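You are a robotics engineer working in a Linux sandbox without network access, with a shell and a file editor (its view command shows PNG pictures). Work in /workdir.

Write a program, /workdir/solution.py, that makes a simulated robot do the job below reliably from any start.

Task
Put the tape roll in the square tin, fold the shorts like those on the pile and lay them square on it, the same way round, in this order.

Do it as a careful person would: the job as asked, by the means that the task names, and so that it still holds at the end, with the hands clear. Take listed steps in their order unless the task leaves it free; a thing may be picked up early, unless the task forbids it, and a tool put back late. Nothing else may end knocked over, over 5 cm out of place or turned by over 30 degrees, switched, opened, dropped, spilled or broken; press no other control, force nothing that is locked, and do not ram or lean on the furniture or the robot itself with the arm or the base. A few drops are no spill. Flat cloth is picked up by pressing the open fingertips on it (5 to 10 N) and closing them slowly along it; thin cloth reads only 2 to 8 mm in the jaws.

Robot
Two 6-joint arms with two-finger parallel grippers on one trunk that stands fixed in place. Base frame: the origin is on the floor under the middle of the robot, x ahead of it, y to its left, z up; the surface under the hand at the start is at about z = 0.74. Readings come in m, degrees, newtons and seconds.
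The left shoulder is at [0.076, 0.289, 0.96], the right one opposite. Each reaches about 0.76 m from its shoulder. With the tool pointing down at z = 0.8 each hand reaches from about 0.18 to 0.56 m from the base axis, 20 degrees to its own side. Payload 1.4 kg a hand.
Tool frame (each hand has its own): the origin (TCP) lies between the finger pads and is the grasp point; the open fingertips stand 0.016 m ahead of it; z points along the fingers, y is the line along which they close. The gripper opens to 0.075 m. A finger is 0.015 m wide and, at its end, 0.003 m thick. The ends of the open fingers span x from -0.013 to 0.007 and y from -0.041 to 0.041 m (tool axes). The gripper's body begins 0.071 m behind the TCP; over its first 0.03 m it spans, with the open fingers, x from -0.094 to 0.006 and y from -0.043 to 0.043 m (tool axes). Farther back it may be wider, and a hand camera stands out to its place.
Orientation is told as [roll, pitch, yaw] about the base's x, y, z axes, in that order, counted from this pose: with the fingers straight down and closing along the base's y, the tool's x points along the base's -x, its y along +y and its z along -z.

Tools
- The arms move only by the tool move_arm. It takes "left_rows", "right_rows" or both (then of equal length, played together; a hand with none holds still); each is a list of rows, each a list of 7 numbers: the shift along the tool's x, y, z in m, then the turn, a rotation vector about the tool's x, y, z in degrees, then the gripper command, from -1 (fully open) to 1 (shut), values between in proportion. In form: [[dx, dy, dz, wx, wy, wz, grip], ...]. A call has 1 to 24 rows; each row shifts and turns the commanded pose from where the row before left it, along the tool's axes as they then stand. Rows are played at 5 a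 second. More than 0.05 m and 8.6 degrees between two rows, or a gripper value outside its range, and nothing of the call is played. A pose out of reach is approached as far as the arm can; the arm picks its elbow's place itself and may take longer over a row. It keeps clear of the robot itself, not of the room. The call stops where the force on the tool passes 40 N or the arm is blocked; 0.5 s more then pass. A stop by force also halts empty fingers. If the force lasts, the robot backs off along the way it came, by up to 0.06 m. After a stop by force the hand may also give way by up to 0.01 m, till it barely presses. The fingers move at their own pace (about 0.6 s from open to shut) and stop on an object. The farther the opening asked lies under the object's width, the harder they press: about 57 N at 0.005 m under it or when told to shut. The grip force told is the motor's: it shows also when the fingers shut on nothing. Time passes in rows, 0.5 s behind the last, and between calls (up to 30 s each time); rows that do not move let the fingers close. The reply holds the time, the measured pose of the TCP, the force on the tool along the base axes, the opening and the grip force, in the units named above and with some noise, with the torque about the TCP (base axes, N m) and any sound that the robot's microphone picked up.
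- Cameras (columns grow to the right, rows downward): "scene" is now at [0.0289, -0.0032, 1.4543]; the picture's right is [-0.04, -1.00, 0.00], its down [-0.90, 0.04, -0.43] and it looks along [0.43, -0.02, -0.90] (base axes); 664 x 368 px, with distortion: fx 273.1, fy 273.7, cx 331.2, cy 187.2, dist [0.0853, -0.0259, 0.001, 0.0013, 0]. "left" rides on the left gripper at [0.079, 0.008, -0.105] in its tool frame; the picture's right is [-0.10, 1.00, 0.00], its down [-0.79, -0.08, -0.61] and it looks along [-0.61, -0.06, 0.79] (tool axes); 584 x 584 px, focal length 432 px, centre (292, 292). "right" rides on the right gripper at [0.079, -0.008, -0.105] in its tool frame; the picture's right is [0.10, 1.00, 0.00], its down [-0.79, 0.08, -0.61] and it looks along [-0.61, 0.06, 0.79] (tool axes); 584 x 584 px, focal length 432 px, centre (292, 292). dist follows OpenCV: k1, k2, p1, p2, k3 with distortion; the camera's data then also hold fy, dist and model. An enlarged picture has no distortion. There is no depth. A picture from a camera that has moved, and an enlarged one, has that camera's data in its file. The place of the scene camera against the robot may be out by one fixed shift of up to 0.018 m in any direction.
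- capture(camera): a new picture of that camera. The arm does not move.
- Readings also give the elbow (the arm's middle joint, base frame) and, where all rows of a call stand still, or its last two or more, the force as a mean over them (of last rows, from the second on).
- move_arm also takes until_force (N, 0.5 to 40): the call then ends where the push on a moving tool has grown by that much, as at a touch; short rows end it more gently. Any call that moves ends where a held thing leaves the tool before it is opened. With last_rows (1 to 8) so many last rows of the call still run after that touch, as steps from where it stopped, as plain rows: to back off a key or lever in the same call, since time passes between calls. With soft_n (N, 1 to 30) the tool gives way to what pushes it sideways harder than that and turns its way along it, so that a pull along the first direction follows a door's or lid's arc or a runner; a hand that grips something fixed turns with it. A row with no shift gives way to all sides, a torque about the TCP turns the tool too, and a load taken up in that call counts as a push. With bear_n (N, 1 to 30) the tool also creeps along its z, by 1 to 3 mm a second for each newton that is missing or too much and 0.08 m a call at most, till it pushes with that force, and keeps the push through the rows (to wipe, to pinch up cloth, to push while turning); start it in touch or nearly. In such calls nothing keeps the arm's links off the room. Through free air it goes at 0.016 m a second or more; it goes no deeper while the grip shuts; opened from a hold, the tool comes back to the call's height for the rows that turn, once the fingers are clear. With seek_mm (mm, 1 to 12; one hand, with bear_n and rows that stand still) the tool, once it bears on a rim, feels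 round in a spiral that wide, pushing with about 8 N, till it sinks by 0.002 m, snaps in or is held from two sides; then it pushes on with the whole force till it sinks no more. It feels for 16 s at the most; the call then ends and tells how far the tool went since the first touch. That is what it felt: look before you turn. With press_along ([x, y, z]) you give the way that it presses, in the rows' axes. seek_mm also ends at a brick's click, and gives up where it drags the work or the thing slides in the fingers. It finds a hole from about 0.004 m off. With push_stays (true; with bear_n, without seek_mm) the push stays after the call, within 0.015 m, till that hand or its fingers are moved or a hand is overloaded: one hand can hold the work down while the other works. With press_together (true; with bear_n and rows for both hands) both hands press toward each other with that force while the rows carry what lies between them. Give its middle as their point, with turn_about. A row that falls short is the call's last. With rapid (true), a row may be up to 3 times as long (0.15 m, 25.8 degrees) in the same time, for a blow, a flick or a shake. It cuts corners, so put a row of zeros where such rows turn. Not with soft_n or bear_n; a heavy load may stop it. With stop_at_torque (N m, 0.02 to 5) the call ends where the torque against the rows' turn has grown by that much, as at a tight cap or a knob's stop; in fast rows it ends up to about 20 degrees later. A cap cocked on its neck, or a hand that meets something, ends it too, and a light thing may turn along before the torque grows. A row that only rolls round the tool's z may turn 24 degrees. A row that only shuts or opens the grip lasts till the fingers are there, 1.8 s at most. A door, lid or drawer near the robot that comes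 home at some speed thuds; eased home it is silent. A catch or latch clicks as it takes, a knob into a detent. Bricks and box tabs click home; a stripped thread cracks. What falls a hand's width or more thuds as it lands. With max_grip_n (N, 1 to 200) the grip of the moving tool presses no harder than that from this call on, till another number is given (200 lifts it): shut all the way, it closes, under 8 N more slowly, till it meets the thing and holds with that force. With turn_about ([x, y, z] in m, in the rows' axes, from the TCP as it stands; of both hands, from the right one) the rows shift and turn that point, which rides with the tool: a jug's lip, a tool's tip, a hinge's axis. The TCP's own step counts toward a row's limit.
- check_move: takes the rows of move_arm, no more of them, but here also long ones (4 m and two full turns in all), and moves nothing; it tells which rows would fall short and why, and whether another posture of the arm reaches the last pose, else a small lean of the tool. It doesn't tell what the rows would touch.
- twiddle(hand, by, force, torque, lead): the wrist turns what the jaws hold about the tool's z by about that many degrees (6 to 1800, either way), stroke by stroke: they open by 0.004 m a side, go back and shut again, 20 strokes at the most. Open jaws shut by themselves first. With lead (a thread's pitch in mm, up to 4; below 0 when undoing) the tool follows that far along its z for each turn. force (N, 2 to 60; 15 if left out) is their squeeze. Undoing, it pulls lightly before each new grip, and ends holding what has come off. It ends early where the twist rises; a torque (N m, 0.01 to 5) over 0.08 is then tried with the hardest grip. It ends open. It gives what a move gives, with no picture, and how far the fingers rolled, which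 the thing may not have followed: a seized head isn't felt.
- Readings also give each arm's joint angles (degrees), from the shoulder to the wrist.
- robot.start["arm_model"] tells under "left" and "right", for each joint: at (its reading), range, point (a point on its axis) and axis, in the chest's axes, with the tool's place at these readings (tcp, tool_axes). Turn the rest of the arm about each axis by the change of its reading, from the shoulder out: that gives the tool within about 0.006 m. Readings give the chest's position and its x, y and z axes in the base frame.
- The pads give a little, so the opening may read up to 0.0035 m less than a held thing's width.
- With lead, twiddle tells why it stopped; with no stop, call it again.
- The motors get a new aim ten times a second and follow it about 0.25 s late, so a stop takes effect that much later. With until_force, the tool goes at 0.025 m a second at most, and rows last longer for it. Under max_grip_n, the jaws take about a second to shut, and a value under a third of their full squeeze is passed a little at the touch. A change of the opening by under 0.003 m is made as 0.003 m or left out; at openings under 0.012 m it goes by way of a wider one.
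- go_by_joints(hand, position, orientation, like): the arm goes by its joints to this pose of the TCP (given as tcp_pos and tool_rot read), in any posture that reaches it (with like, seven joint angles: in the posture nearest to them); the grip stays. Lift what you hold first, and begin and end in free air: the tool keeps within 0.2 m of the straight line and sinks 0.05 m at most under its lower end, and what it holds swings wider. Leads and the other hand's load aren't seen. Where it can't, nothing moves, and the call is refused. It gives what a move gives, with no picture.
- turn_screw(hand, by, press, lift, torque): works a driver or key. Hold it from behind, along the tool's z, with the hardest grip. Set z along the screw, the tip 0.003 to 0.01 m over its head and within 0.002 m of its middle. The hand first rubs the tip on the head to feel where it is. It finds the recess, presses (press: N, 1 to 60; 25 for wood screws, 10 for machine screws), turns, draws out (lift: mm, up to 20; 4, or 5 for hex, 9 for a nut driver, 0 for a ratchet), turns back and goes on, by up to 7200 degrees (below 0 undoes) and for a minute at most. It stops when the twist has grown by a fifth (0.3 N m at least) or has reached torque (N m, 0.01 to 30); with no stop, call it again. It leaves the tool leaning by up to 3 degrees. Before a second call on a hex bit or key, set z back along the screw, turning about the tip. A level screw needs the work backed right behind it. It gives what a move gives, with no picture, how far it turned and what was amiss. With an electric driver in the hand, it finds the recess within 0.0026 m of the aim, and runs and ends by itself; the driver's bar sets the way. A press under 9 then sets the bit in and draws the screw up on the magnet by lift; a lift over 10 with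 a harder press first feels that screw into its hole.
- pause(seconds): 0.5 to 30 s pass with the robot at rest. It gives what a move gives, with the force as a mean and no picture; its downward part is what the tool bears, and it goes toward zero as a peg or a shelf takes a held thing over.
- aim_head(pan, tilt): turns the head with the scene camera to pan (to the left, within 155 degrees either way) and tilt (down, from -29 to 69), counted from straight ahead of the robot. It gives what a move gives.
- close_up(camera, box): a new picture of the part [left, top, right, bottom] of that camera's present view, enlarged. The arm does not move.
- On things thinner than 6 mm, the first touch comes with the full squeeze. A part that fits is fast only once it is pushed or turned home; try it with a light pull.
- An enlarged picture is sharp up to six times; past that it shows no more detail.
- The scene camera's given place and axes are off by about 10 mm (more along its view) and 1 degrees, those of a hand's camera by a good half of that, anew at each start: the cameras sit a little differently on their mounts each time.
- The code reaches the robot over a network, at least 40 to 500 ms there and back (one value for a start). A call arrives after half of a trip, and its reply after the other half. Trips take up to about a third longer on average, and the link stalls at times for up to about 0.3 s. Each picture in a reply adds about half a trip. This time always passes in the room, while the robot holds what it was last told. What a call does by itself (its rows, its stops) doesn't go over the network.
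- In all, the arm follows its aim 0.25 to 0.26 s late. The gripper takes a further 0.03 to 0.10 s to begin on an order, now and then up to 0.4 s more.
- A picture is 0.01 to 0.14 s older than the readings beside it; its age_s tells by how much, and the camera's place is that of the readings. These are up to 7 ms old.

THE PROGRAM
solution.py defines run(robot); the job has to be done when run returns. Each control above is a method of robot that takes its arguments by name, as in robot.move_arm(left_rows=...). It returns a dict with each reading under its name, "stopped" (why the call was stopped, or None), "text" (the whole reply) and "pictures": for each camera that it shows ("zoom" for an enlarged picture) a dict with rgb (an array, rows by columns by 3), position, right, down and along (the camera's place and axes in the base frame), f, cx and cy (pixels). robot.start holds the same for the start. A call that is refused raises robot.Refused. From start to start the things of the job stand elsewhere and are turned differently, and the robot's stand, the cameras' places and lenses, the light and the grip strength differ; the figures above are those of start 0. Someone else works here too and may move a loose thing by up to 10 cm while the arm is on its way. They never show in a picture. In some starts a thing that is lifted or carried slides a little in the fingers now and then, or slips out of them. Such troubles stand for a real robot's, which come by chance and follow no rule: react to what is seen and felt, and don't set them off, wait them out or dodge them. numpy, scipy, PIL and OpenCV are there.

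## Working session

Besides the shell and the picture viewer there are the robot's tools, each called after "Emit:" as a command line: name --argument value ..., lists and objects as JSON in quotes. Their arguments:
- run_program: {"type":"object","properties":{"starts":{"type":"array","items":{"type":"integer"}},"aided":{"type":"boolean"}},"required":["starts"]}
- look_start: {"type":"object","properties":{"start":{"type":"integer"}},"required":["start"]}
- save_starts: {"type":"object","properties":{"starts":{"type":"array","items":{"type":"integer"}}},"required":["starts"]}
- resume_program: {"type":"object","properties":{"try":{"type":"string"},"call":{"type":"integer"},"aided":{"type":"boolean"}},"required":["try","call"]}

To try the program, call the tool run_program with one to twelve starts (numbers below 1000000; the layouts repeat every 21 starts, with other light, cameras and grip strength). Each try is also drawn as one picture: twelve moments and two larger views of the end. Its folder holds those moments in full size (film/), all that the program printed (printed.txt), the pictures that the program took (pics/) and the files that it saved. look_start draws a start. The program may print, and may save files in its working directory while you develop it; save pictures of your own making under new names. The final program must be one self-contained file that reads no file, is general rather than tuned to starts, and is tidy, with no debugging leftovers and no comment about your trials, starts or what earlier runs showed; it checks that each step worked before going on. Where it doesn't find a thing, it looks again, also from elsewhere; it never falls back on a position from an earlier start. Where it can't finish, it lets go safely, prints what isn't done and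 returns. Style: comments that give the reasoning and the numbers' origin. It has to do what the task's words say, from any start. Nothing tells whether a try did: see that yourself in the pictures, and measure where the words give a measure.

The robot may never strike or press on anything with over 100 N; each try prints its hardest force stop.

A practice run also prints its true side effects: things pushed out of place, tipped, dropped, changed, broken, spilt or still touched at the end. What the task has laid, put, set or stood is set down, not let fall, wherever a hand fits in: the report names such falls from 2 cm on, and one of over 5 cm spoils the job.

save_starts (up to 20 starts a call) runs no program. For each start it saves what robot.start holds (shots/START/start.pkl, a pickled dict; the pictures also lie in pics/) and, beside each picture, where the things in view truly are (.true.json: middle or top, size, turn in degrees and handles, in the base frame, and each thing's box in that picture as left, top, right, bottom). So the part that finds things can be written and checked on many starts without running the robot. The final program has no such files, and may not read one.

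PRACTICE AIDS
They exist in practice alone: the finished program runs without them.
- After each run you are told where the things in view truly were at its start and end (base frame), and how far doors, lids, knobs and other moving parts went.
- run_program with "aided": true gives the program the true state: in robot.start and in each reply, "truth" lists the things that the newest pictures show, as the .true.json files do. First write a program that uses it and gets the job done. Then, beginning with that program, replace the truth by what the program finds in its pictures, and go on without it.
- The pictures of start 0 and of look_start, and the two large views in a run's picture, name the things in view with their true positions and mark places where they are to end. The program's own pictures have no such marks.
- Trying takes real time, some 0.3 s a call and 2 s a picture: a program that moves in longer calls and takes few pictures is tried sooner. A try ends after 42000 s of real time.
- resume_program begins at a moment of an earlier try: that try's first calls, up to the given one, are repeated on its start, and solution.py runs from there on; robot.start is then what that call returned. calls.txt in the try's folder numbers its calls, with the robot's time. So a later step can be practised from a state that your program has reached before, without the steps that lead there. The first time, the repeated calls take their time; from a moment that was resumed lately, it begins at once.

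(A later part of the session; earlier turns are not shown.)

View /workdir/m0.png

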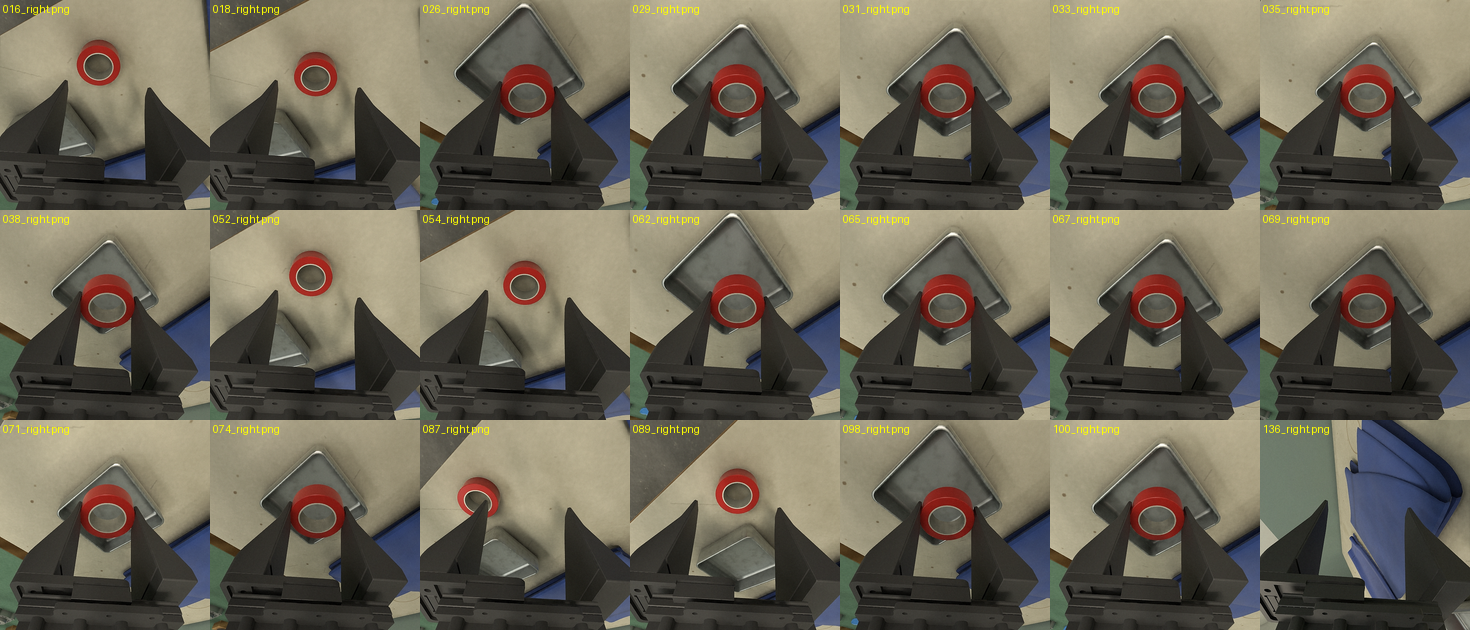

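```bash
cd /workdir && wc -l src/*.py && cat src/d_job.py
```

```text
  175 src/a_geometry.py
  109 src/b_arms.py
  315 src/c_vision.py
  409 src/d_job.py
 1008 total


# ------------------------------------------------------------------- the job

VIEWS = [(0, 60), (0, 52), (-15, 62), (15, 62), (-30, 55)]  # the head's pan and tilt; the first shows the whole table
FLAT, HALVED, PILED = (0.003, 0.007), (0.004, 0.010), (0.007, 0.026)  # heights between which cloth edges lie
PILE_TOP = TABLE + 0.032  # two pairs, each 0.016 thick
SEAT = 0.27  # from the waist edge to the second fold, whose bulge makes up the pile's depth of 0.278
CAMERA = np.array([0.082, 0, -0.121])  # a hand's camera from its fingertips, in the tool's axes

# What the jaws read on a single ridge of this cloth, on two under load, and on a full fresh bite of two.
ONE_PLY, TWO_PLIES, FULL_BITE = 0.0015, 0.0028, 0.0053

# The hands' way, (ahead, up) from where they land. Swung forward and brought down
# fast, the hanging cloth lands stretched out ahead of them and not in a heap.
SWING = [(-0.22, 0.32), (-0.09, 0.28), (0, 0.32), (0, 0.175), (0, 0.05)]


def clearance(point, tin):
    """How far a point lies outside the tin's rim; below 0 inside."""
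    middle, heading = tin
    return np.max(abs(np.array(axes(heading)) @ (point - middle))) - 0.055


class Job:
    def __init__(self, robot):
        self.robot, self.arms = robot, Arms(robot)
        self.views, self.head = list(VIEWS), None
        self.mount = {h: np.zeros(3) for h in SIDE}
        self.misread = {}  # each hand's reading less its true place, at its last sighting
        self.rest = {}  # where each hand could put down what it holds
        self.shorts = None  # their frame as they lay flat; the right leg stays there through the first fold

    def retried(self, step, times=3):
        """Runs a step that begins with a fresh look; after a failure it looks from another angle."""
        for _ in range(times - 1):
            try:
                return step()
            except Failed:
                self.withdraw()
                self.views.append(self.views.pop(0))
        return step()

    def withdraw(self):
        """Puts down whatever the hands still hold, and clears the table."""
        holding = {h: pose for h, pose in self.rest.items() if self.arms.aim[h][2] == 0 and self.arms.width(h) > ONE_PLY}
        if holding:
            self.arms.go({h: (at(p, max(p[2], self.arms.aim[h][0][2])), R, 0) for h, (p, R) in holding.items()}, cloth=True)
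            self.arms.go({h: (p, R, 0) for h, (p, R) in holding.items()}, step=0.015, cloth=True)
        self.arms.grip(SIDE, 0.06, max_grip_n=200)
        for hand in SIDE:
            self.arms.shift([hand], max(0, TABLE + 0.1 - self.arms.aim[hand][0][2]) * Z, step=0.03)
        self.arms.park()

    # ---- looking

    def scene_picture(self):
        return self.robot.capture(camera="scene")["pictures"]["scene"]

    def search(self, what, finder):
        """Clears the view and turns the head till finder makes something of its picture."""
        self.arms.park()
        for _ in VIEWS:
            if self.head != self.views[0]:
                self.head = self.views[0]
                self.robot.aim_head(pan=self.head[0], tilt=self.head[1])
            found = finder(self.scene_picture())
            if found is not None:
                return found
            self.views.append(self.views.pop(0))
        raise Failed(f"can't see {what}")

    def garments(self, levels):
        """The shorts, with their edges at these heights, and the pile."""
        def finder(pic):
            low, high = cloths(pic, *levels), cloths(pic, *PILED)
            if len(low) < 2 or len(high) < 2:
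                return None
            return max(low, key=lambda c: c.area), min(high, key=lambda c: c.area)

        return self.search("the shorts and the pile lying apart", finder)

    def hand_picture(self, hand):
        pic = self.robot.capture(camera=hand)["pictures"][hand]
        point, R = self.arms.pose(hand)
        pic = moved(pic, R @ self.mount[hand])
        return {**pic, "free": free_view(pic, point, R, self.arms.width(hand))}

    def approach(self, goals, way):
        """Comes to the waypoints along the same last stretch each time, so that friction and play repeat."""
        starts = {h: (p - way, R, opening) for h, (p, R, opening) in goals.items()}
        if not self.arms.travel(starts) and not all(self.arms.travel({h: starts[h]}) for h in starts):
            raise Failed("an arm is blocked")
        self.arms.go(goals, step=0.02)

    def sight(self, poses, offsets, way, garments):
        """The commands that bring the hands truly to these poses, found by looking from this far off them."""
        views = {h: p + offsets[h] for h, (p, _) in poses.items()}
        shifts, turns = {h: np.zeros(3) for h in poses}, {h: np.eye(3) for h in poses}
        for attempt in range(6):
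            for h in views:
                views[h][0] += max(0, PLATE + 0.015 - (views[h] + poses[h][1] @ CAMERA)[0])
            self.approach({h: (p + shifts[h], turns[h] @ poses[h][1], OPEN) for h, p in views.items()}, way)
            for h in list(views):
                pic = self.hand_picture(h)
                true = locate(pic, *self.arms.pose(h), garments)
                if true is None:
                    views[h] = views[h] - 0.03 * pic["along"]  # stand back for a wider view
                    continue
                point, R, _ = self.arms.aim[h]
                shifts[h], turns[h] = point - true[0], R @ true[1].T
                self.misread[h] = self.arms.pose(h)[0] - true[0]
                if norm(views[h] - true[0]) < 0.014 + 0.003 * attempt:  # what is left after so small a step is a few mm
                    del views[h]
            if not views:
                return {h: (p + shifts[h], turns[h] @ R) for h, (p, R) in poses.items()}
        raise Failed("the hand cameras don't show the cloth where the scene camera saw it")

    def check_cameras(self):
        """Measures how the hand cameras sit, with the fingers held over the plain cloth of the legs."""
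        shorts = shorts_frame(self.garments(FLAT)[0])
        hands = list(SIDE)
        for u in (-0.33, -0.38, -0.3):
            points = {h: shorts.point(u, 0.2 * SIDE[h], TABLE + 0.04) for h in hands}
            self.approach({h: (p, leaned(h, [p], tool(bearing(h, p))), OPEN) for h, p in points.items()}, -0.04 * Z)
            for hand in points:
                error = mount_error(self.hand_picture(hand), *self.arms.pose(hand))
                if error is not None:
                    self.mount[hand] = error
                    hands.remove(hand)
            if not hands:
                return

    # ---- the tape

    def stow_tape(self):
        """Picks and places the roll till the scene camera shows it in the tin."""
        def finder(pic):
            tape, tin = find_tape(pic), find_tin(pic, 0.42, high=(0.9, 0.4))
            return None if tape is None or tin is None else (tape, tin, cloths(pic, *FLAT))

        for _ in range(8):
            tape, tin, garments = self.search("the tape roll and the tin", finder)
            if clearance(tape, tin) < -0.02:  # its radius, less the camera's error
                return
            if self.pick_tape(tape, tin, garments):
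                self.place_tape(tin)
            self.withdraw()
        raise Failed("the tape roll won't go into the tin")

    def centre_over(self, finder, back=0.0):
        """Steers the right hand over what finder sees in its camera; False if it sees nothing.

        The picture ends 0.07 from the fingers on the camera's side, so a wide
        thing is looked at from this far back.
        """
        for _ in range(6):
            point, R = self.arms.pose("right")
            pic = self.hand_picture("right")
            place = finder(pic, low=point - 0.18, high=point + 0.18)
            error = -0.03 * pic["along"] if place is None else at(place + back * R[:, 0] - point, 0)
            if norm(error) < 0.006:  # half the room between the roll and an open finger
                return self.arms.shift(["right"], at(place - point, 0), step=0.02)
            if point[2] > TABLE + 0.09 and place is None or not self.arms.shift(["right"], error, step=0.02):
                break
        return False

    def lower_to(self, z):
        """Lowers the right hand slowly and tells whether it got down, or stands on the roll or the rim."""
        self.arms.shift(["right"], (z - self.arms.pose("right")[0][2]) * Z, step=0.008)
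        return self.arms.pose("right")[0][2] < z + 0.014

    def holds_tape(self):
        return self.arms.width("right") > 0.015

    def pick_tape(self, tape, tin, garments):
        # One lean that reaches both roll and tin keeps the roll level all the way.
        low = at(tape, TABLE)
        as_far = at(base("right") + norm((tin[0] - base("right"))[:2]) * axes(bearing("right", tape))[0], TABLE)

        def room(R):
            """Fingers clear of tin and cloth, and level with each other."""
            fingers = tape + np.outer([-0.04, 0.04], R[:, 1])
            gaps = [clearance(f, tin) - 0.015 for f in fingers] + [g.distance(fingers).min() for g in garments]
            return min(0.03, *gaps) - OPEN * abs(R[2, 1])

        R = max((leaned("right", [low, as_far], tool(bearing("right", tape) + roll))
                 for roll in sorted(range(-75, 91, 15), key=abs)), key=room)
        self.approach({"right": (at(tape, TABLE + 0.055), R, OPEN)}, -0.04 * Z)
        if not (self.centre_over(find_tape) and self.lower_to(TABLE + 0.002)):
            return False
        self.arms.grip(["right"], 0, max_grip_n=30)  # firm, yet gentle on the card core
        self.rest = {"right": self.arms.aim["right"][:2]}
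        return self.holds_tape()

    def place_tape(self, tin):
        """Brings the roll to rest in the tin, unless it slips out or the tin isn't there."""
        def tin_middle(pic, **region):
            found = find_tin(pic, 0.18, **region)  # the roll and the fingers hide half of the rim
            return found and found[0]

        start, R, _ = self.arms.aim["right"]
        over = at(tin[0], TABLE + 0.05)  # just clear of the rim, so that a slip is no great fall
        # The fingers have the most room to open along a diagonal of the tin.
        swing = bearing("right", over) - bearing("right", start)
        diagonal = swing + (tin[1] - heading_of(R[:, 1]) - swing) % 90 - 45
        Q = rot(Z, diagonal if reaches("right", at(over, TABLE), rot(Z, diagonal) @ R) else swing) @ R
        self.arms.go({"right": (at(start, over[2]), R, 0)}, step=0.015)
        if not self.holds_tape():
            return
        over[2] += over[2] - self.arms.pose("right")[0][2]  # the arm sags
        self.arms.go({"right": (at(start, over[2]), R, 0)})
        if not self.holds_tape() or not self.arms.go({"right": (over, Q, 0)}, step=0.025):
            return
        if self.centre_over(tin_middle, back=0.015) and self.holds_tape() and self.lower_to(TABLE + 0.005):
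            self.rest = {}

    # ---- the shorts

    def pinch(self, poses, way, opening, forces):
        """Presses the open fingertips on the cloth, shuts them slowly, and gives the poses that the hands came to."""
        self.approach({h: (p + 0.04 * Z, R, opening) for h, (p, R) in poses.items()}, way)
        self.arms.play({h: [(p + z * Z, R, opening) for z in (0.03, 0.02, 0.013, 0.006)] +
                        [(*pressing(h, p, R, t * forces[h]), opening) for t in (0, 0.2, 0.45, 0.75, 1)]
                        for h, (p, R) in poses.items()})
        self.arms.grip(poses, *np.linspace(opening, 0.013, 8)[1:], 0.006, 0, cloth=True)
        self.rest.update({h: (p + 0.03 * Z, R) for h, (p, R) in poses.items()})
        reached = {h: self.arms.pose(h) for h in poses}
        self.arms.play({h: [(*pose, 0)] for h, pose in reached.items()}, cloth=True)  # ends the press
        return reached

    def unpinch(self, hands, opening):
        """Lets go of a ridge on the table without dragging it."""
        steps = (0.004, 0), (0.012, 0), (0.012, 0.02), (0.012, opening), (0.025, opening), (0.07, opening)
        poses = {h: self.arms.pose(h) for h in hands}
        self.arms.play({h: [(p + z * Z, R, w) for z, w in steps] for h, (p, R) in poses.items()}, cloth=True)

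    def fold_in_half(self):
        """Lays the left leg on the right one, by its outer edge 0.07 above the hem; the waist follows."""
        flat, pile = self.garments(FLAT)
        if flat.area < 3 * pile.area:  # spread out, they cover about three and a half times as much
            raise Failed("the shorts don't lie spread out")
        self.shorts = shorts = shorts_frame(flat)
        garments = with_hems(flat, shorts), pile
        along, across = shorts.coordinates(garments[0].outline)
        u = along.min() + 0.07
        half = np.ptp(across[abs(along - u) < 0.004]) / 2 - 0.012
        start, end = shorts.point(u, half), shorts.point(u - 0.012, 0.003 - half)  # the free cloth trails a little
        # The jaws straddle the edge, tilted so that the finger on the cloth touches first.
        grips = (rot(shorts.u, -3) @ tool(shorts.heading, lean) for lean in range(0, 45, 3))
        R = first((R for R in grips if reaches("left", start - 0.02 * Z, R)), "the left hem")
        Q = leaned("left", [end - 0.06 * shorts.v], R)
        way, offset = -0.04 * (shorts.v + Z), {"left": 0.04 * Z - 0.028 * shorts.u}
        end, Q = self.sight({"left": (end, Q)}, offset, way, garments)["left"]  # later the held cloth hides it
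        start, R = self.sight({"left": (start, R)}, offset, way, garments)["left"]
        for attempt in range(4):
            bite = self.pinch({"left": (start - 0.005 * attempt * shorts.v, R)}, way, 0.05, {"left": 10 + 2 * attempt})
            if self.arms.width("left") > ONE_PLY:
                break
            self.unpinch(["left"], 0.05)
        else:
            raise Failed("the fingers don't get hold of the left leg")

        deeper = (start - bite["left"][0]) @ shorts.v * shorts.v
        start, end = start - deeper, end + deeper
        # A low stroke rolls the fold along instead of lifting the other leg.
        stroke = [(start + t * (end - start) + 0.03 * np.sin(np.pi * t) * shorts.u +
                   (0.03 + 0.035 * min(1, 5 * t, 5 - 5 * t)) * Z, slerp(R, Q, t * t), 0) for t in np.linspace(0, 1, 19)]
        if not self.arms.play({"left": stroke + [(end + 0.01 * Z, Q, 0)]}, cloth=True) or self.arms.width("left") < 0.001:
            raise Failed("the left leg slipped out of the fingers")
        # The edge stands up in the jaws; the inner finger wipes it down on its way out.
        sweep = [(0, 0.01), (0.015, 0.01), (0.03, 0.01), (0.045, 0.01), (0.055, 0.013), (0.055, 0.05), (0.05, 0.09)]
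        self.arms.play({"left": [(end - s * shorts.v + z * Z, Q, 0.03) for s, z in sweep]}, cloth=True)
        if shorts.coordinates(self.garments(HALVED)[0].outline)[1].max() > 0.04:
            raise Failed("the left half of the shorts didn't come over")

    def take_up(self):
        """Pinches both ends of the second fold's line. Gives the pile, and the hands' readings at the end of the lay."""
        shorts = self.shorts
        halved, pile = self.garments(HALVED)
        garments = with_hems(halved, shorts), pile
        pile = pile_frame(pile)
        along, across = shorts.coordinates(garments[0].outline)
        fold, seam = across[abs(along + SEAT - 0.04) < 0.02].max(), across[abs(along + SEAT - 0.01) < 0.004].min()
        # The hands lean in from the sides, to keep their bodies apart, and close along the legs.
        stances = sorted(((yaw, lean) for yaw in range(0, 46, 5) for lean in range(26, 39, 2)), key=lambda s: 1.5 * s[0] + s[1])
        holds, ends = {}, {}
        for h, v in (("left", fold - 0.045), ("right", seam + 0.028)):  # inside the crotch's slit, and near the side seam
            p = shorts.point(-SEAT, v)
            grips = (tool(shorts.heading - SIDE[h] * (90 - yaw), lean) for yaw, lean in stances)
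            holds[h] = p, first((R for R in grips if reaches(h, p, R, 0.5)), "the middle of the shorts")
            # The fold bulges toward the robot as it is let go, and the first fold stands out past the pile's.
            ends[h] = pile.point(0.01, 0.012 + v - fold, PILE_TOP), rot(Z, pile.heading - shorts.heading) @ holds[h][1]

        # The empty hands sight the pile first: later the shorts hang in front of their cameras.
        self.sight({h: (p, pitched(h, p + 0.02 * pile.u, R, pile.v, 55)) for h, (p, R) in ends.items()},
                   {h: 0.012 * pile.u + 0.045 * SIDE[h] * pile.v + 0.05 * Z for h in SIDE}, -0.04 * (pile.u + Z), garments)
        ends = {h: (p + self.misread[h], R) for h, (p, R) in ends.items()}
        self.arms.shift(SIDE, 0.06 * Z)
        way = 0.03 * shorts.v - 0.04 * Z
        holds = self.sight(holds, {h: 0.04 * SIDE[h] * shorts.v - 0.1 * shorts.u + 0.06 * Z for h in SIDE}, way, garments)

        thin = list(SIDE)
        for attempt in range(4):
            # To take the lower ply along needs a harder press than one ply, most of all at the open side.
            reached = self.pinch({h: holds[h] for h in thin}, way, OPEN,
                                 {"left": min(17 + 4 * attempt, 26), "right": min(22 + 3 * attempt, 28)})
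            thin = []
            for h, (point, Q) in reached.items():
                # A hand that stood on one finger has been drawn toward it and levelled; next time it starts so.
                p, R = holds[h]
                holds[h] = p, rot(shorts.v, 1.3 * (R @ turn_between(R, Q)) @ shorts.v) @ R
                if self.arms.width(h) < FULL_BITE + 0.1 * abs((point - p) @ shorts.u) - 0.0006 * attempt:
                    thin.append(h)
            if not thin:
                low = dict(self.arms.aim)
                self.arms.shift(SIDE, 0.05 * Z, step=0.02, cloth=True)
                thin = [h for h in SIDE if self.arms.width(h) < TWO_PLIES]
                if not thin:
                    return pile, ends
                self.arms.go(low, step=0.02, cloth=True)
            self.unpinch(thin, OPEN)
        raise Failed("the fingers don't get hold of both legs")

    def lay_on_pile(self):
        """Lifts the shorts by the fold line, lands them across the pile's far edge and draws them back smooth."""
        pile, ends = self.retried(self.take_up)

        def poses(ahead, height, aside=0.0, offsets=None):
            """The fingers point forward, along the cloth, as far as the grippers' bodies clear the pile."""
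            points = {h: p + ahead * pile.u + aside * pile.v + height * Z + (offsets[h] if offsets else 0)
                      for h, (p, _) in ends.items()}
            pitch = np.interp(height, [0.02, 0.12], [55, 70])
            return {h: (p, pitched(h, p, ends[h][1], pile.v, pitch), 0) for h, p in points.items()}

        def landing(aside):
            """As far out as the arms reach; beyond 0.17 only where the swing needs room from the robot."""
            for far in np.arange(np.clip(0.55 - pile.origin[0], 0.17, 0.21), -0.1, -0.005):
                with suppress(Failed):
                    return far, [poses(far + ahead, height, aside) for ahead, height in SWING]
            raise Failed("the pile is out of reach")

        # Landing a little to the right and drawing left pulls out the legs' corners, but costs the left arm reach.
        aside = next((a for a in (-0.03, -0.015) if landing(a)[0] > 0.11), 0.0)
        far, swing = landing(aside)
        for _ in range(3):
            self.swing_down(swing)
            sag = {h: 0.006 * SIDE[h] * pile.v + (self.arms.aim[h][0] - self.arms.pose(h)[0]) * Z for h in SIDE}
            self.arms.go(poses(far - 0.015, 0.028, aside, sag), step=0.015, cloth=True)
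            self.arms.go(poses(max(far - 0.035, 0.04), 0.026, 0, sag), step=0.015, cloth=True)
            self.arms.go(poses(0.04, 0.024, 0, sag), step=0.015, cloth=True)
            if self.covers_far_edge(pile):
                break
        # The soft arms trail their commands; the last stretch makes up for that, but keeps the fold line taut.
        lag = {h: p - self.arms.pose(h)[0] for h, (p, _, _) in poses(0.04, 0.024).items()}
        apart = (lag["left"] - lag["right"]) @ pile.v / 2
        self.arms.go(poses(0, 0.018, 0, {h: sag[h] + lag[h] - SIDE[h] * apart * pile.v for h in SIDE}), step=0.01, cloth=True)
        self.arms.grip(SIDE, 0.025)
        self.arms.play({h: [(p + s * (Z - R[:, 2]), R, opening) for s in (0.01, 0.024, 0.04, 0.07)]
                        for h, (p, R, opening) in self.arms.aim.items()}, cloth=True)
        self.check_stack(pile)

    def swing_down(self, swing):
        """Lifts the shorts clear of the table, carries them to the start of the swing and lands them."""
        carry, down = {}, {}
        for h in SIDE:
            # One attitude through the swing leaves all of the joints' speed to the stroke.
            level = swing[-2][h][1]
            start, *down[h] = [(p, level if reaches(h, p, level) else Q, 0) for p, Q, _ in (s[h] for s in swing[:-1])] + [swing[-1][h]]
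            (p, R, _), (q, Q, _) = self.arms.aim[h], start
            carry[h] = [(at(p + (q - p) * t ** 2.5, p[2] + (q[2] - p[2]) * min(1, 1.6 * t)), slerp(R, Q, min(1, 1.4 * t)), 0)
                        for t in np.sin(np.linspace(0, np.pi / 2, 19)[1:])]  # slowing down, so that they hang still
        if not self.arms.play(carry, cloth=True):
            raise Failed("an arm is blocked")
        if min(self.arms.width(h) for h in SIDE) < 0.001:
            raise Failed("the shorts slipped out of the fingers")
        self.robot.pause(seconds=0.5)
        self.rest = {h: waypoint[:2] for h, waypoint in swing[-1].items()}
        self.arms.play(down, cloth=True, rapid=True)

    def covers_far_edge(self, pile):
        """Stretched out and 0.04 short of their place, the shorts show beyond the pile's waist edge."""
        pic = self.scene_picture()
        along, across = pile.coordinates(pile.cloth.outline)
        beyond = [pile.point(along[abs(across - v) < 0.01].max() + 0.005, v, TABLE + PILED[1]) for v in np.arange(-0.16, -0.05, 0.02)]
        return map_coordinates(blue(pic["rgb"]), project(pic, beyond).T[::-1], order=0).mean() > 0.5

    def check_stack(self, pile):
        """All the cloth in view has to lie in one stack, within 0.025 of the pile's edges."""
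        stacks = self.search("the pile", lambda pic: cloths(pic, PILED[0], 0.055) or None)
        over = max(np.percentile(pile.cloth.distance(s.outline), 95) for s in stacks)
        if over > 0.025:
            raise Failed(f"the shorts stand out past the pile by {100 * over:.0f} cm")


def run(robot):
    job = Job(robot)
    steps = {"put the tape roll in the tin": job.stow_tape,
             "fold one leg of the shorts over the other": lambda: job.retried(job.fold_in_half, 4),
             "fold the shorts across and lay them square on the pile": job.lay_on_pile}
    try:
        job.retried(job.check_cameras)
        for name in list(steps):
            steps[name]()
            del steps[name]
    except (Failed, robot.Refused) as reason:
        with suppress(robot.Refused):
            job.withdraw()
        print(f"Not done: {'; '.join(steps)}. Reason: {reason}")
```

```bash
cd /workdir && cat src/a_geometry.py src/b_arms.py
```

```text
"""Put the tape roll in the tin, fold the shorts and lay them on the pile.

The shorts on the pile are folded twice: one leg over the other, then the legs
under the seat, so that the waistband shows on top at the far side. The left
hand makes the first fold in one stroke. For the second, both hands pinch up
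the fold line and lift it, so that seat and legs hang side by side, and spread
them on the pile from its far edge toward the robot.

The scene camera gives the layout. It and the arms' readings are each out by
centimetres, so before every contact the hand's own camera tells where the
fingertips really are against the thing to be touched.

Lengths are in m, angles in degrees, places in the base frame. A pose is
(point, R): the middle of the fingertips' lower edge and the tool's axes.
"""
import re
from contextlib import suppress
from itertools import chain

import cv2
import numpy as np
from scipy.ndimage import map_coordinates
from scipy.optimize import least_squares
from scipy.spatial import cKDTree
from scipy.spatial.transform import Rotation

TABLE = 0.74
OPEN = 0.075
Z = np.array([0.0, 0.0, 1.0])
DOWN = np.diag([-1.0, 1.0, -1.0])  # the tool's axes at roll, pitch and yaw 0
SIDE = {"left": 1.0, "right": -1.0}


class Failed(Exception):
    """A step could not be done; the text says why."""


def first(choices, what):
    """The first of the ways to reach something."""
    for choice in choices:
        return choice
    raise Failed(f"{what} is out of reach")


# ------------------------------------------------------------------ geometry

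def norm(v):
    return np.linalg.norm(v, axis=-1)


def at(point, z):
    return np.array([point[0], point[1], z], float)


def axes(heading):
    """The level unit vectors along a heading and to the left of it."""
    c, s = np.cos(np.radians(heading)), np.sin(np.radians(heading))
    return np.array([c, s, 0.0]), np.array([-s, c, 0.0])


def heading_of(v):
    return np.degrees(np.arctan2(v[1], v[0]))


def rot(axis, degrees):
    return Rotation.from_rotvec(np.asarray(axis) / norm(axis) * degrees, degrees=True).as_matrix()


def turn_between(A, B):
    """The rotation vector from axes A to axes B, in A's axes."""
    return Rotation.from_matrix(A.T @ B).as_rotvec(degrees=True)


def slerp(A, B, t):
    return A @ Rotation.from_rotvec(t * turn_between(A, B), degrees=True).as_matrix()


def tool(heading, lean=0.0, roll=0.0):
    """Fingers down, their tips leaning toward a heading, rolled about themselves."""
    return rot(Z, heading) @ rot([0, 1, 0], -lean) @ rot(Z, roll) @ DOWN


def tip(R):
    """From the TCP to the lowest part of the fingers' ends (x -0.013 to 0.007, z 0.016)."""
    return R @ [np.clip(-0.003 - 0.1 * R[2, 0], -0.013, 0.007), 0, 0.016]


# ---------------------------------------------------------------- kinematics

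# Link lengths and joint ranges, read off robot.start["arm_model"].
SHOULDER, UPPER_ARM, FOREARM, WRIST, HAND, HAND_OFFSET = 0.02, 0.264, 0.2522, 0.074, 0.1663, 0.044
ELBOW_STRAIGHT = 13.76
LOWEST = np.array([-150, -85, 0, -84, -84, -115])
HIGHEST = np.array([150, 116, 172, 84, 84, 115])
# Shoulder to wrist is 0.516 with a straight elbow. Plans keep some of that in hand.
EASY, FULL = 0.495, 0.511
STIFFNESS = np.array([80, 80, 80, 20, 20, 20])  # N m/rad: the joints' give under a press


def base(hand):
    return np.array([0.06, 0.3 * SIDE[hand], 0.96])


def bearing(hand, point):
    return heading_of(point - base(hand))


def joints(hand, point, R):
    """The joint angles for a pose, and the stretch from shoulder to wrist that it takes."""
    wrist = point - tip(R) - HAND * R[:, 2] - HAND_OFFSET * R[:, 0] - base(hand)
    out, across = axes(heading_of(wrist))
    sideways = R[:, 2] @ across
    link = R[:, 2] - sideways * across
    link /= norm(link)
    r, h = (wrist - WRIST * link) @ out - SHOULDER, (wrist - WRIST * link)[2]
    stretch, a, b = np.hypot(r, h), UPPER_ARM, FOREARM
    rise = np.arctan2(h, r) + np.arccos(np.clip((a * a + stretch ** 2 - b * b) / (2 * a * stretch), -1, 1))
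    bend = np.arccos(np.clip((stretch ** 2 - a * a - b * b) / (2 * a * b), -1, 1))
    q2, q3 = 90 - np.degrees(rise), ELBOW_STRAIGHT + np.degrees(bend)
    q4 = np.degrees(np.arctan2(-link[2], link @ out)) + 90 - q2 - q3
    x = np.cross(across, link)
    q6 = np.degrees(np.arctan2(np.cross(x, R[:, 0]) @ R[:, 2], x @ R[:, 0]))
    return np.array([heading_of(wrist), q2, q3, q4, np.degrees(np.arcsin(sideways)), q6]), stretch


def pose_at(hand, q):
    out, across = axes(q[0])
    upper, fore, link = (rot(across, -rise) @ out for rise in
                         (90 - q[1], 90 + ELBOW_STRAIGHT - q[1] - q[2], 90 - q[1] - q[2] - q[3]))
    z = np.cos(np.radians(q[4])) * link + np.sin(np.radians(q[4])) * across
    x = rot(z, q[5]) @ np.cross(across, link)
    R = np.column_stack([x, np.cross(z, x), z])
    wrist = base(hand) + SHOULDER * out + UPPER_ARM * upper + FOREARM * fore + WRIST * link
    return wrist + HAND * z + HAND_OFFSET * x + tip(R), R


def reaches(hand, point, R, limit=EASY):
    q, stretch = joints(hand, point, R)
    return stretch <= limit and np.all(q > LOWEST) and np.all(q < HIGHEST)


def leaned(hand, points, R):
    """R with the fingertips leaning outward just enough to reach all the points."""
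    across = axes(bearing(hand, points[0]))[1]
    leans = (rot(across, -lean) @ R for lean in range(0, 80, 2))
    return first((Q for Q in leans if all(reaches(hand, p, Q) for p in points)), f"the place {np.round(points[0], 2)}")


def stretched(hand, point, R, limit=EASY):
    """R turned as little as needed toward the arm's own line, or None if nothing reaches."""
    if reaches(hand, point, R, limit):
        return R
    away = point - base(hand)
    straight = tool(bearing(hand, point) - 10 * SIDE[hand],
                    90 + np.degrees(np.arctan2(away[2], norm(away[:2]))), -90 * SIDE[hand])
    turned = (slerp(R, straight, t) for t in np.linspace(0.025, 1, 40))
    return next((Q for Q in turned if reaches(hand, point, Q, limit)), None)


def pitched(hand, point, R, axis, most):
    """R with the fingertips swung forward: less so close to the robot, and more in line with the arm far out."""
    near = (rot(axis, -pitch) @ R for pitch in np.arange(most, 20, -2))
    far = (stretched(hand, point, rot(axis, -most) @ R, limit) for limit in (0.492, 0.497, 0.502, 0.506))
    return first(chain((Q for Q in near if reaches(hand, point, Q, 0.492)), (Q for Q in far if Q is not None)), "the pile")


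def pressing(hand, point, R, force):
    """The command that makes the soft arm rest at a pose and press straight down there.

    Aiming straight below the table would also skid and tilt the fingers, since
    the wrist gives four times as easily as the shoulder.
    """
    q = joints(hand, point, R)[0]
    lever = np.array([pose_at(hand, q + d)[0][2] - pose_at(hand, q - d)[0][2] for d in np.eye(6) / 2])
    return pose_at(hand, q - np.degrees(force * np.degrees(lever) / STIFFNESS))


# -------------------------------------------------------------------- motion

class Arms:
    """Plays paths given in the base frame. A waypoint is (point, R, opening)."""

    def __init__(self, robot):
        self.robot = robot
        self.reply = robot.pause(seconds=0.5)
        self.aim = {h: (*self.pose(h), OPEN if self.width(h) > 0.06 else 0.0) for h in SIDE}

    def pose(self, hand):
        R = Rotation.from_euler("xyz", self.reply[hand + "_tool_rot"], degrees=True).as_matrix() @ DOWN
        return self.reply[hand + "_tcp_pos"] + tip(R), R

    def width(self, hand):
        return self.reply[hand + "_width"]

    def rows(self, paths, speed):
        """Cuts the paths into steps that move_arm takes: [(index, {hand: (row, waypoint)})]."""
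        steps, last = [], dict(self.aim)
        for index, goals in enumerate(zip(*paths.values())):
            legs = {h: (last[h], goal) for h, goal in zip(paths, goals)}
            count = 1 + int(max(max(norm(q - tip(Q) - p + tip(R)) / 0.0495, norm(turn_between(R, Q)) / 8.5)
                                for (p, R, _), (q, Q, _) in legs.values()) / speed)
            for t in np.arange(1, count + 1) / count:
                step = {}
                for h, ((p, R, _), (q, Q, opening)) in legs.items():
                    way, before, S = q - tip(Q) - p + tip(R), last[h][1], slerp(R, Q, t)
                    last[h] = (p - tip(R) + t * way + tip(S), S, opening)
                    row = [*before.T @ way / count, *turn_between(before, S), np.clip(1 - 2 * opening / OPEN, -1, 1)]
                    step[h] = ([round(float(x), 6) for x in row], last[h])
                steps.append((index, step))
        return steps

    def play(self, paths, cloth=False, **options):
        """Plays the hands' paths together and tells whether they ran to their end.

        Cloth that settles in the jaws is reported as having left them, so with
        cloth such a stop is played through; the caller checks the opening.
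        """
        def eased(hand, point, R, opening):
            for short in np.arange(0, 0.08, 0.005):
                nearer = point - short * axes(bearing(hand, point))[0]
                Q = stretched(hand, nearer, R, FULL)
                if Q is not None:
                    return nearer, Q, opening
            return point, R, opening

        paths = {h: [eased(h, *w) for w in path] for h, path in paths.items()}
        for _ in range(12):
            steps = self.rows(paths, 3 if options.get("rapid") else 1)
            batch = steps[:24]
            self.reply = self.robot.move_arm(**{h + "_rows": [s[h][0] for _, s in batch] for h in paths}, **options)
            stop = self.reply["stopped"] or next((k for k in self.reply if "out of reach" in k), None)
            if stop:
                row = re.search(r"row (\d+)", stop)
                index, step = batch[min(int(row.group(1)), len(batch)) - 1 if row else 0]
                self.aim.update({h: step[h][1] for h in paths})
                # After a stop the rows count from where the arms are, also those of an arm that stood still.
                self.aim.update({h: (*self.pose(h), self.aim[h][2]) for h in (SIDE if self.reply["stopped"] else paths)})
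                if not (cloth and "left the tool" in stop):
                    return False
            else:
                self.aim.update({h: batch[-1][1][h][1] for h in paths})
                if len(steps) == len(batch):
                    return True
                index = steps[24][0]
            paths = {h: path[index:] for h, path in paths.items()}
        return False

    def go(self, goals, step=0.04, **options):
        """Straight lines to a waypoint for each hand, in rows of the given length."""
        count = 1 + int(max(norm(goal[0] - self.aim[h][0]) for h, goal in goals.items()) / step)
        return self.play({h: [(self.aim[h][0] + t * (p - self.aim[h][0]), slerp(self.aim[h][1], R, t), opening)
                              for t in np.arange(1, count + 1) / count]
                          for h, (p, R, opening) in goals.items()}, **options)

    def shift(self, hands, by, **options):
        return self.go({h: (self.aim[h][0] + by, *self.aim[h][1:]) for h in hands}, **options)

    def grip(self, hands, *openings, **options):
        return self.play({h: [(*self.aim[h][:2], w) for w in openings] for h in hands}, **options)

    def travel(self, goals):
        """A quick way through free air. Even steps of the joints keep within their ranges."""
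        ends = {h: (joints(h, *self.aim[h][:2])[0], joints(h, *goal[:2])[0]) for h, goal in goals.items()}
        count = 1 + int(max(np.max(abs(b - a) / [9, 11, 15, 18, 18, 22]) for a, b in ends.values()))
        paths = {h: [] for h in goals}
        for h, (a, b) in ends.items():
            start, end = self.aim[h][0], goals[h][0]
            for t in np.arange(1, count) / count:
                q = a + t * (b - a)
                arch = min(0.06, 0.3 * norm((end - start)[:2])) * np.sin(np.pi * t)
                while pose_at(h, q)[0][2] < min(start[2] + t * (end[2] - start[2]) + arch, 0.92) and q[1] > LOWEST[1]:
                    q[1] -= 1
                paths[h].append((*pose_at(h, q), goals[h][2]))
            paths[h].append(goals[h])
        return self.play(paths, rapid=True)

    def park(self, hands=SIDE):
        """Swings the open hands up and outward, out of the scene camera's view of the table."""
        goals = {h: (at(base(h) + 0.3 * axes(75 * SIDE[h])[0], 0.99), tool(75 * SIDE[h], 10), OPEN) for h in hands}
        goals = {h: goal for h, goal in goals.items() if norm(goal[0] - self.aim[h][0]) > 0.02}
        if goals and not self.travel(goals):
            for h in goals:
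                self.shift([h], 0.05 * Z)
                self.travel({h: goals[h]})
```

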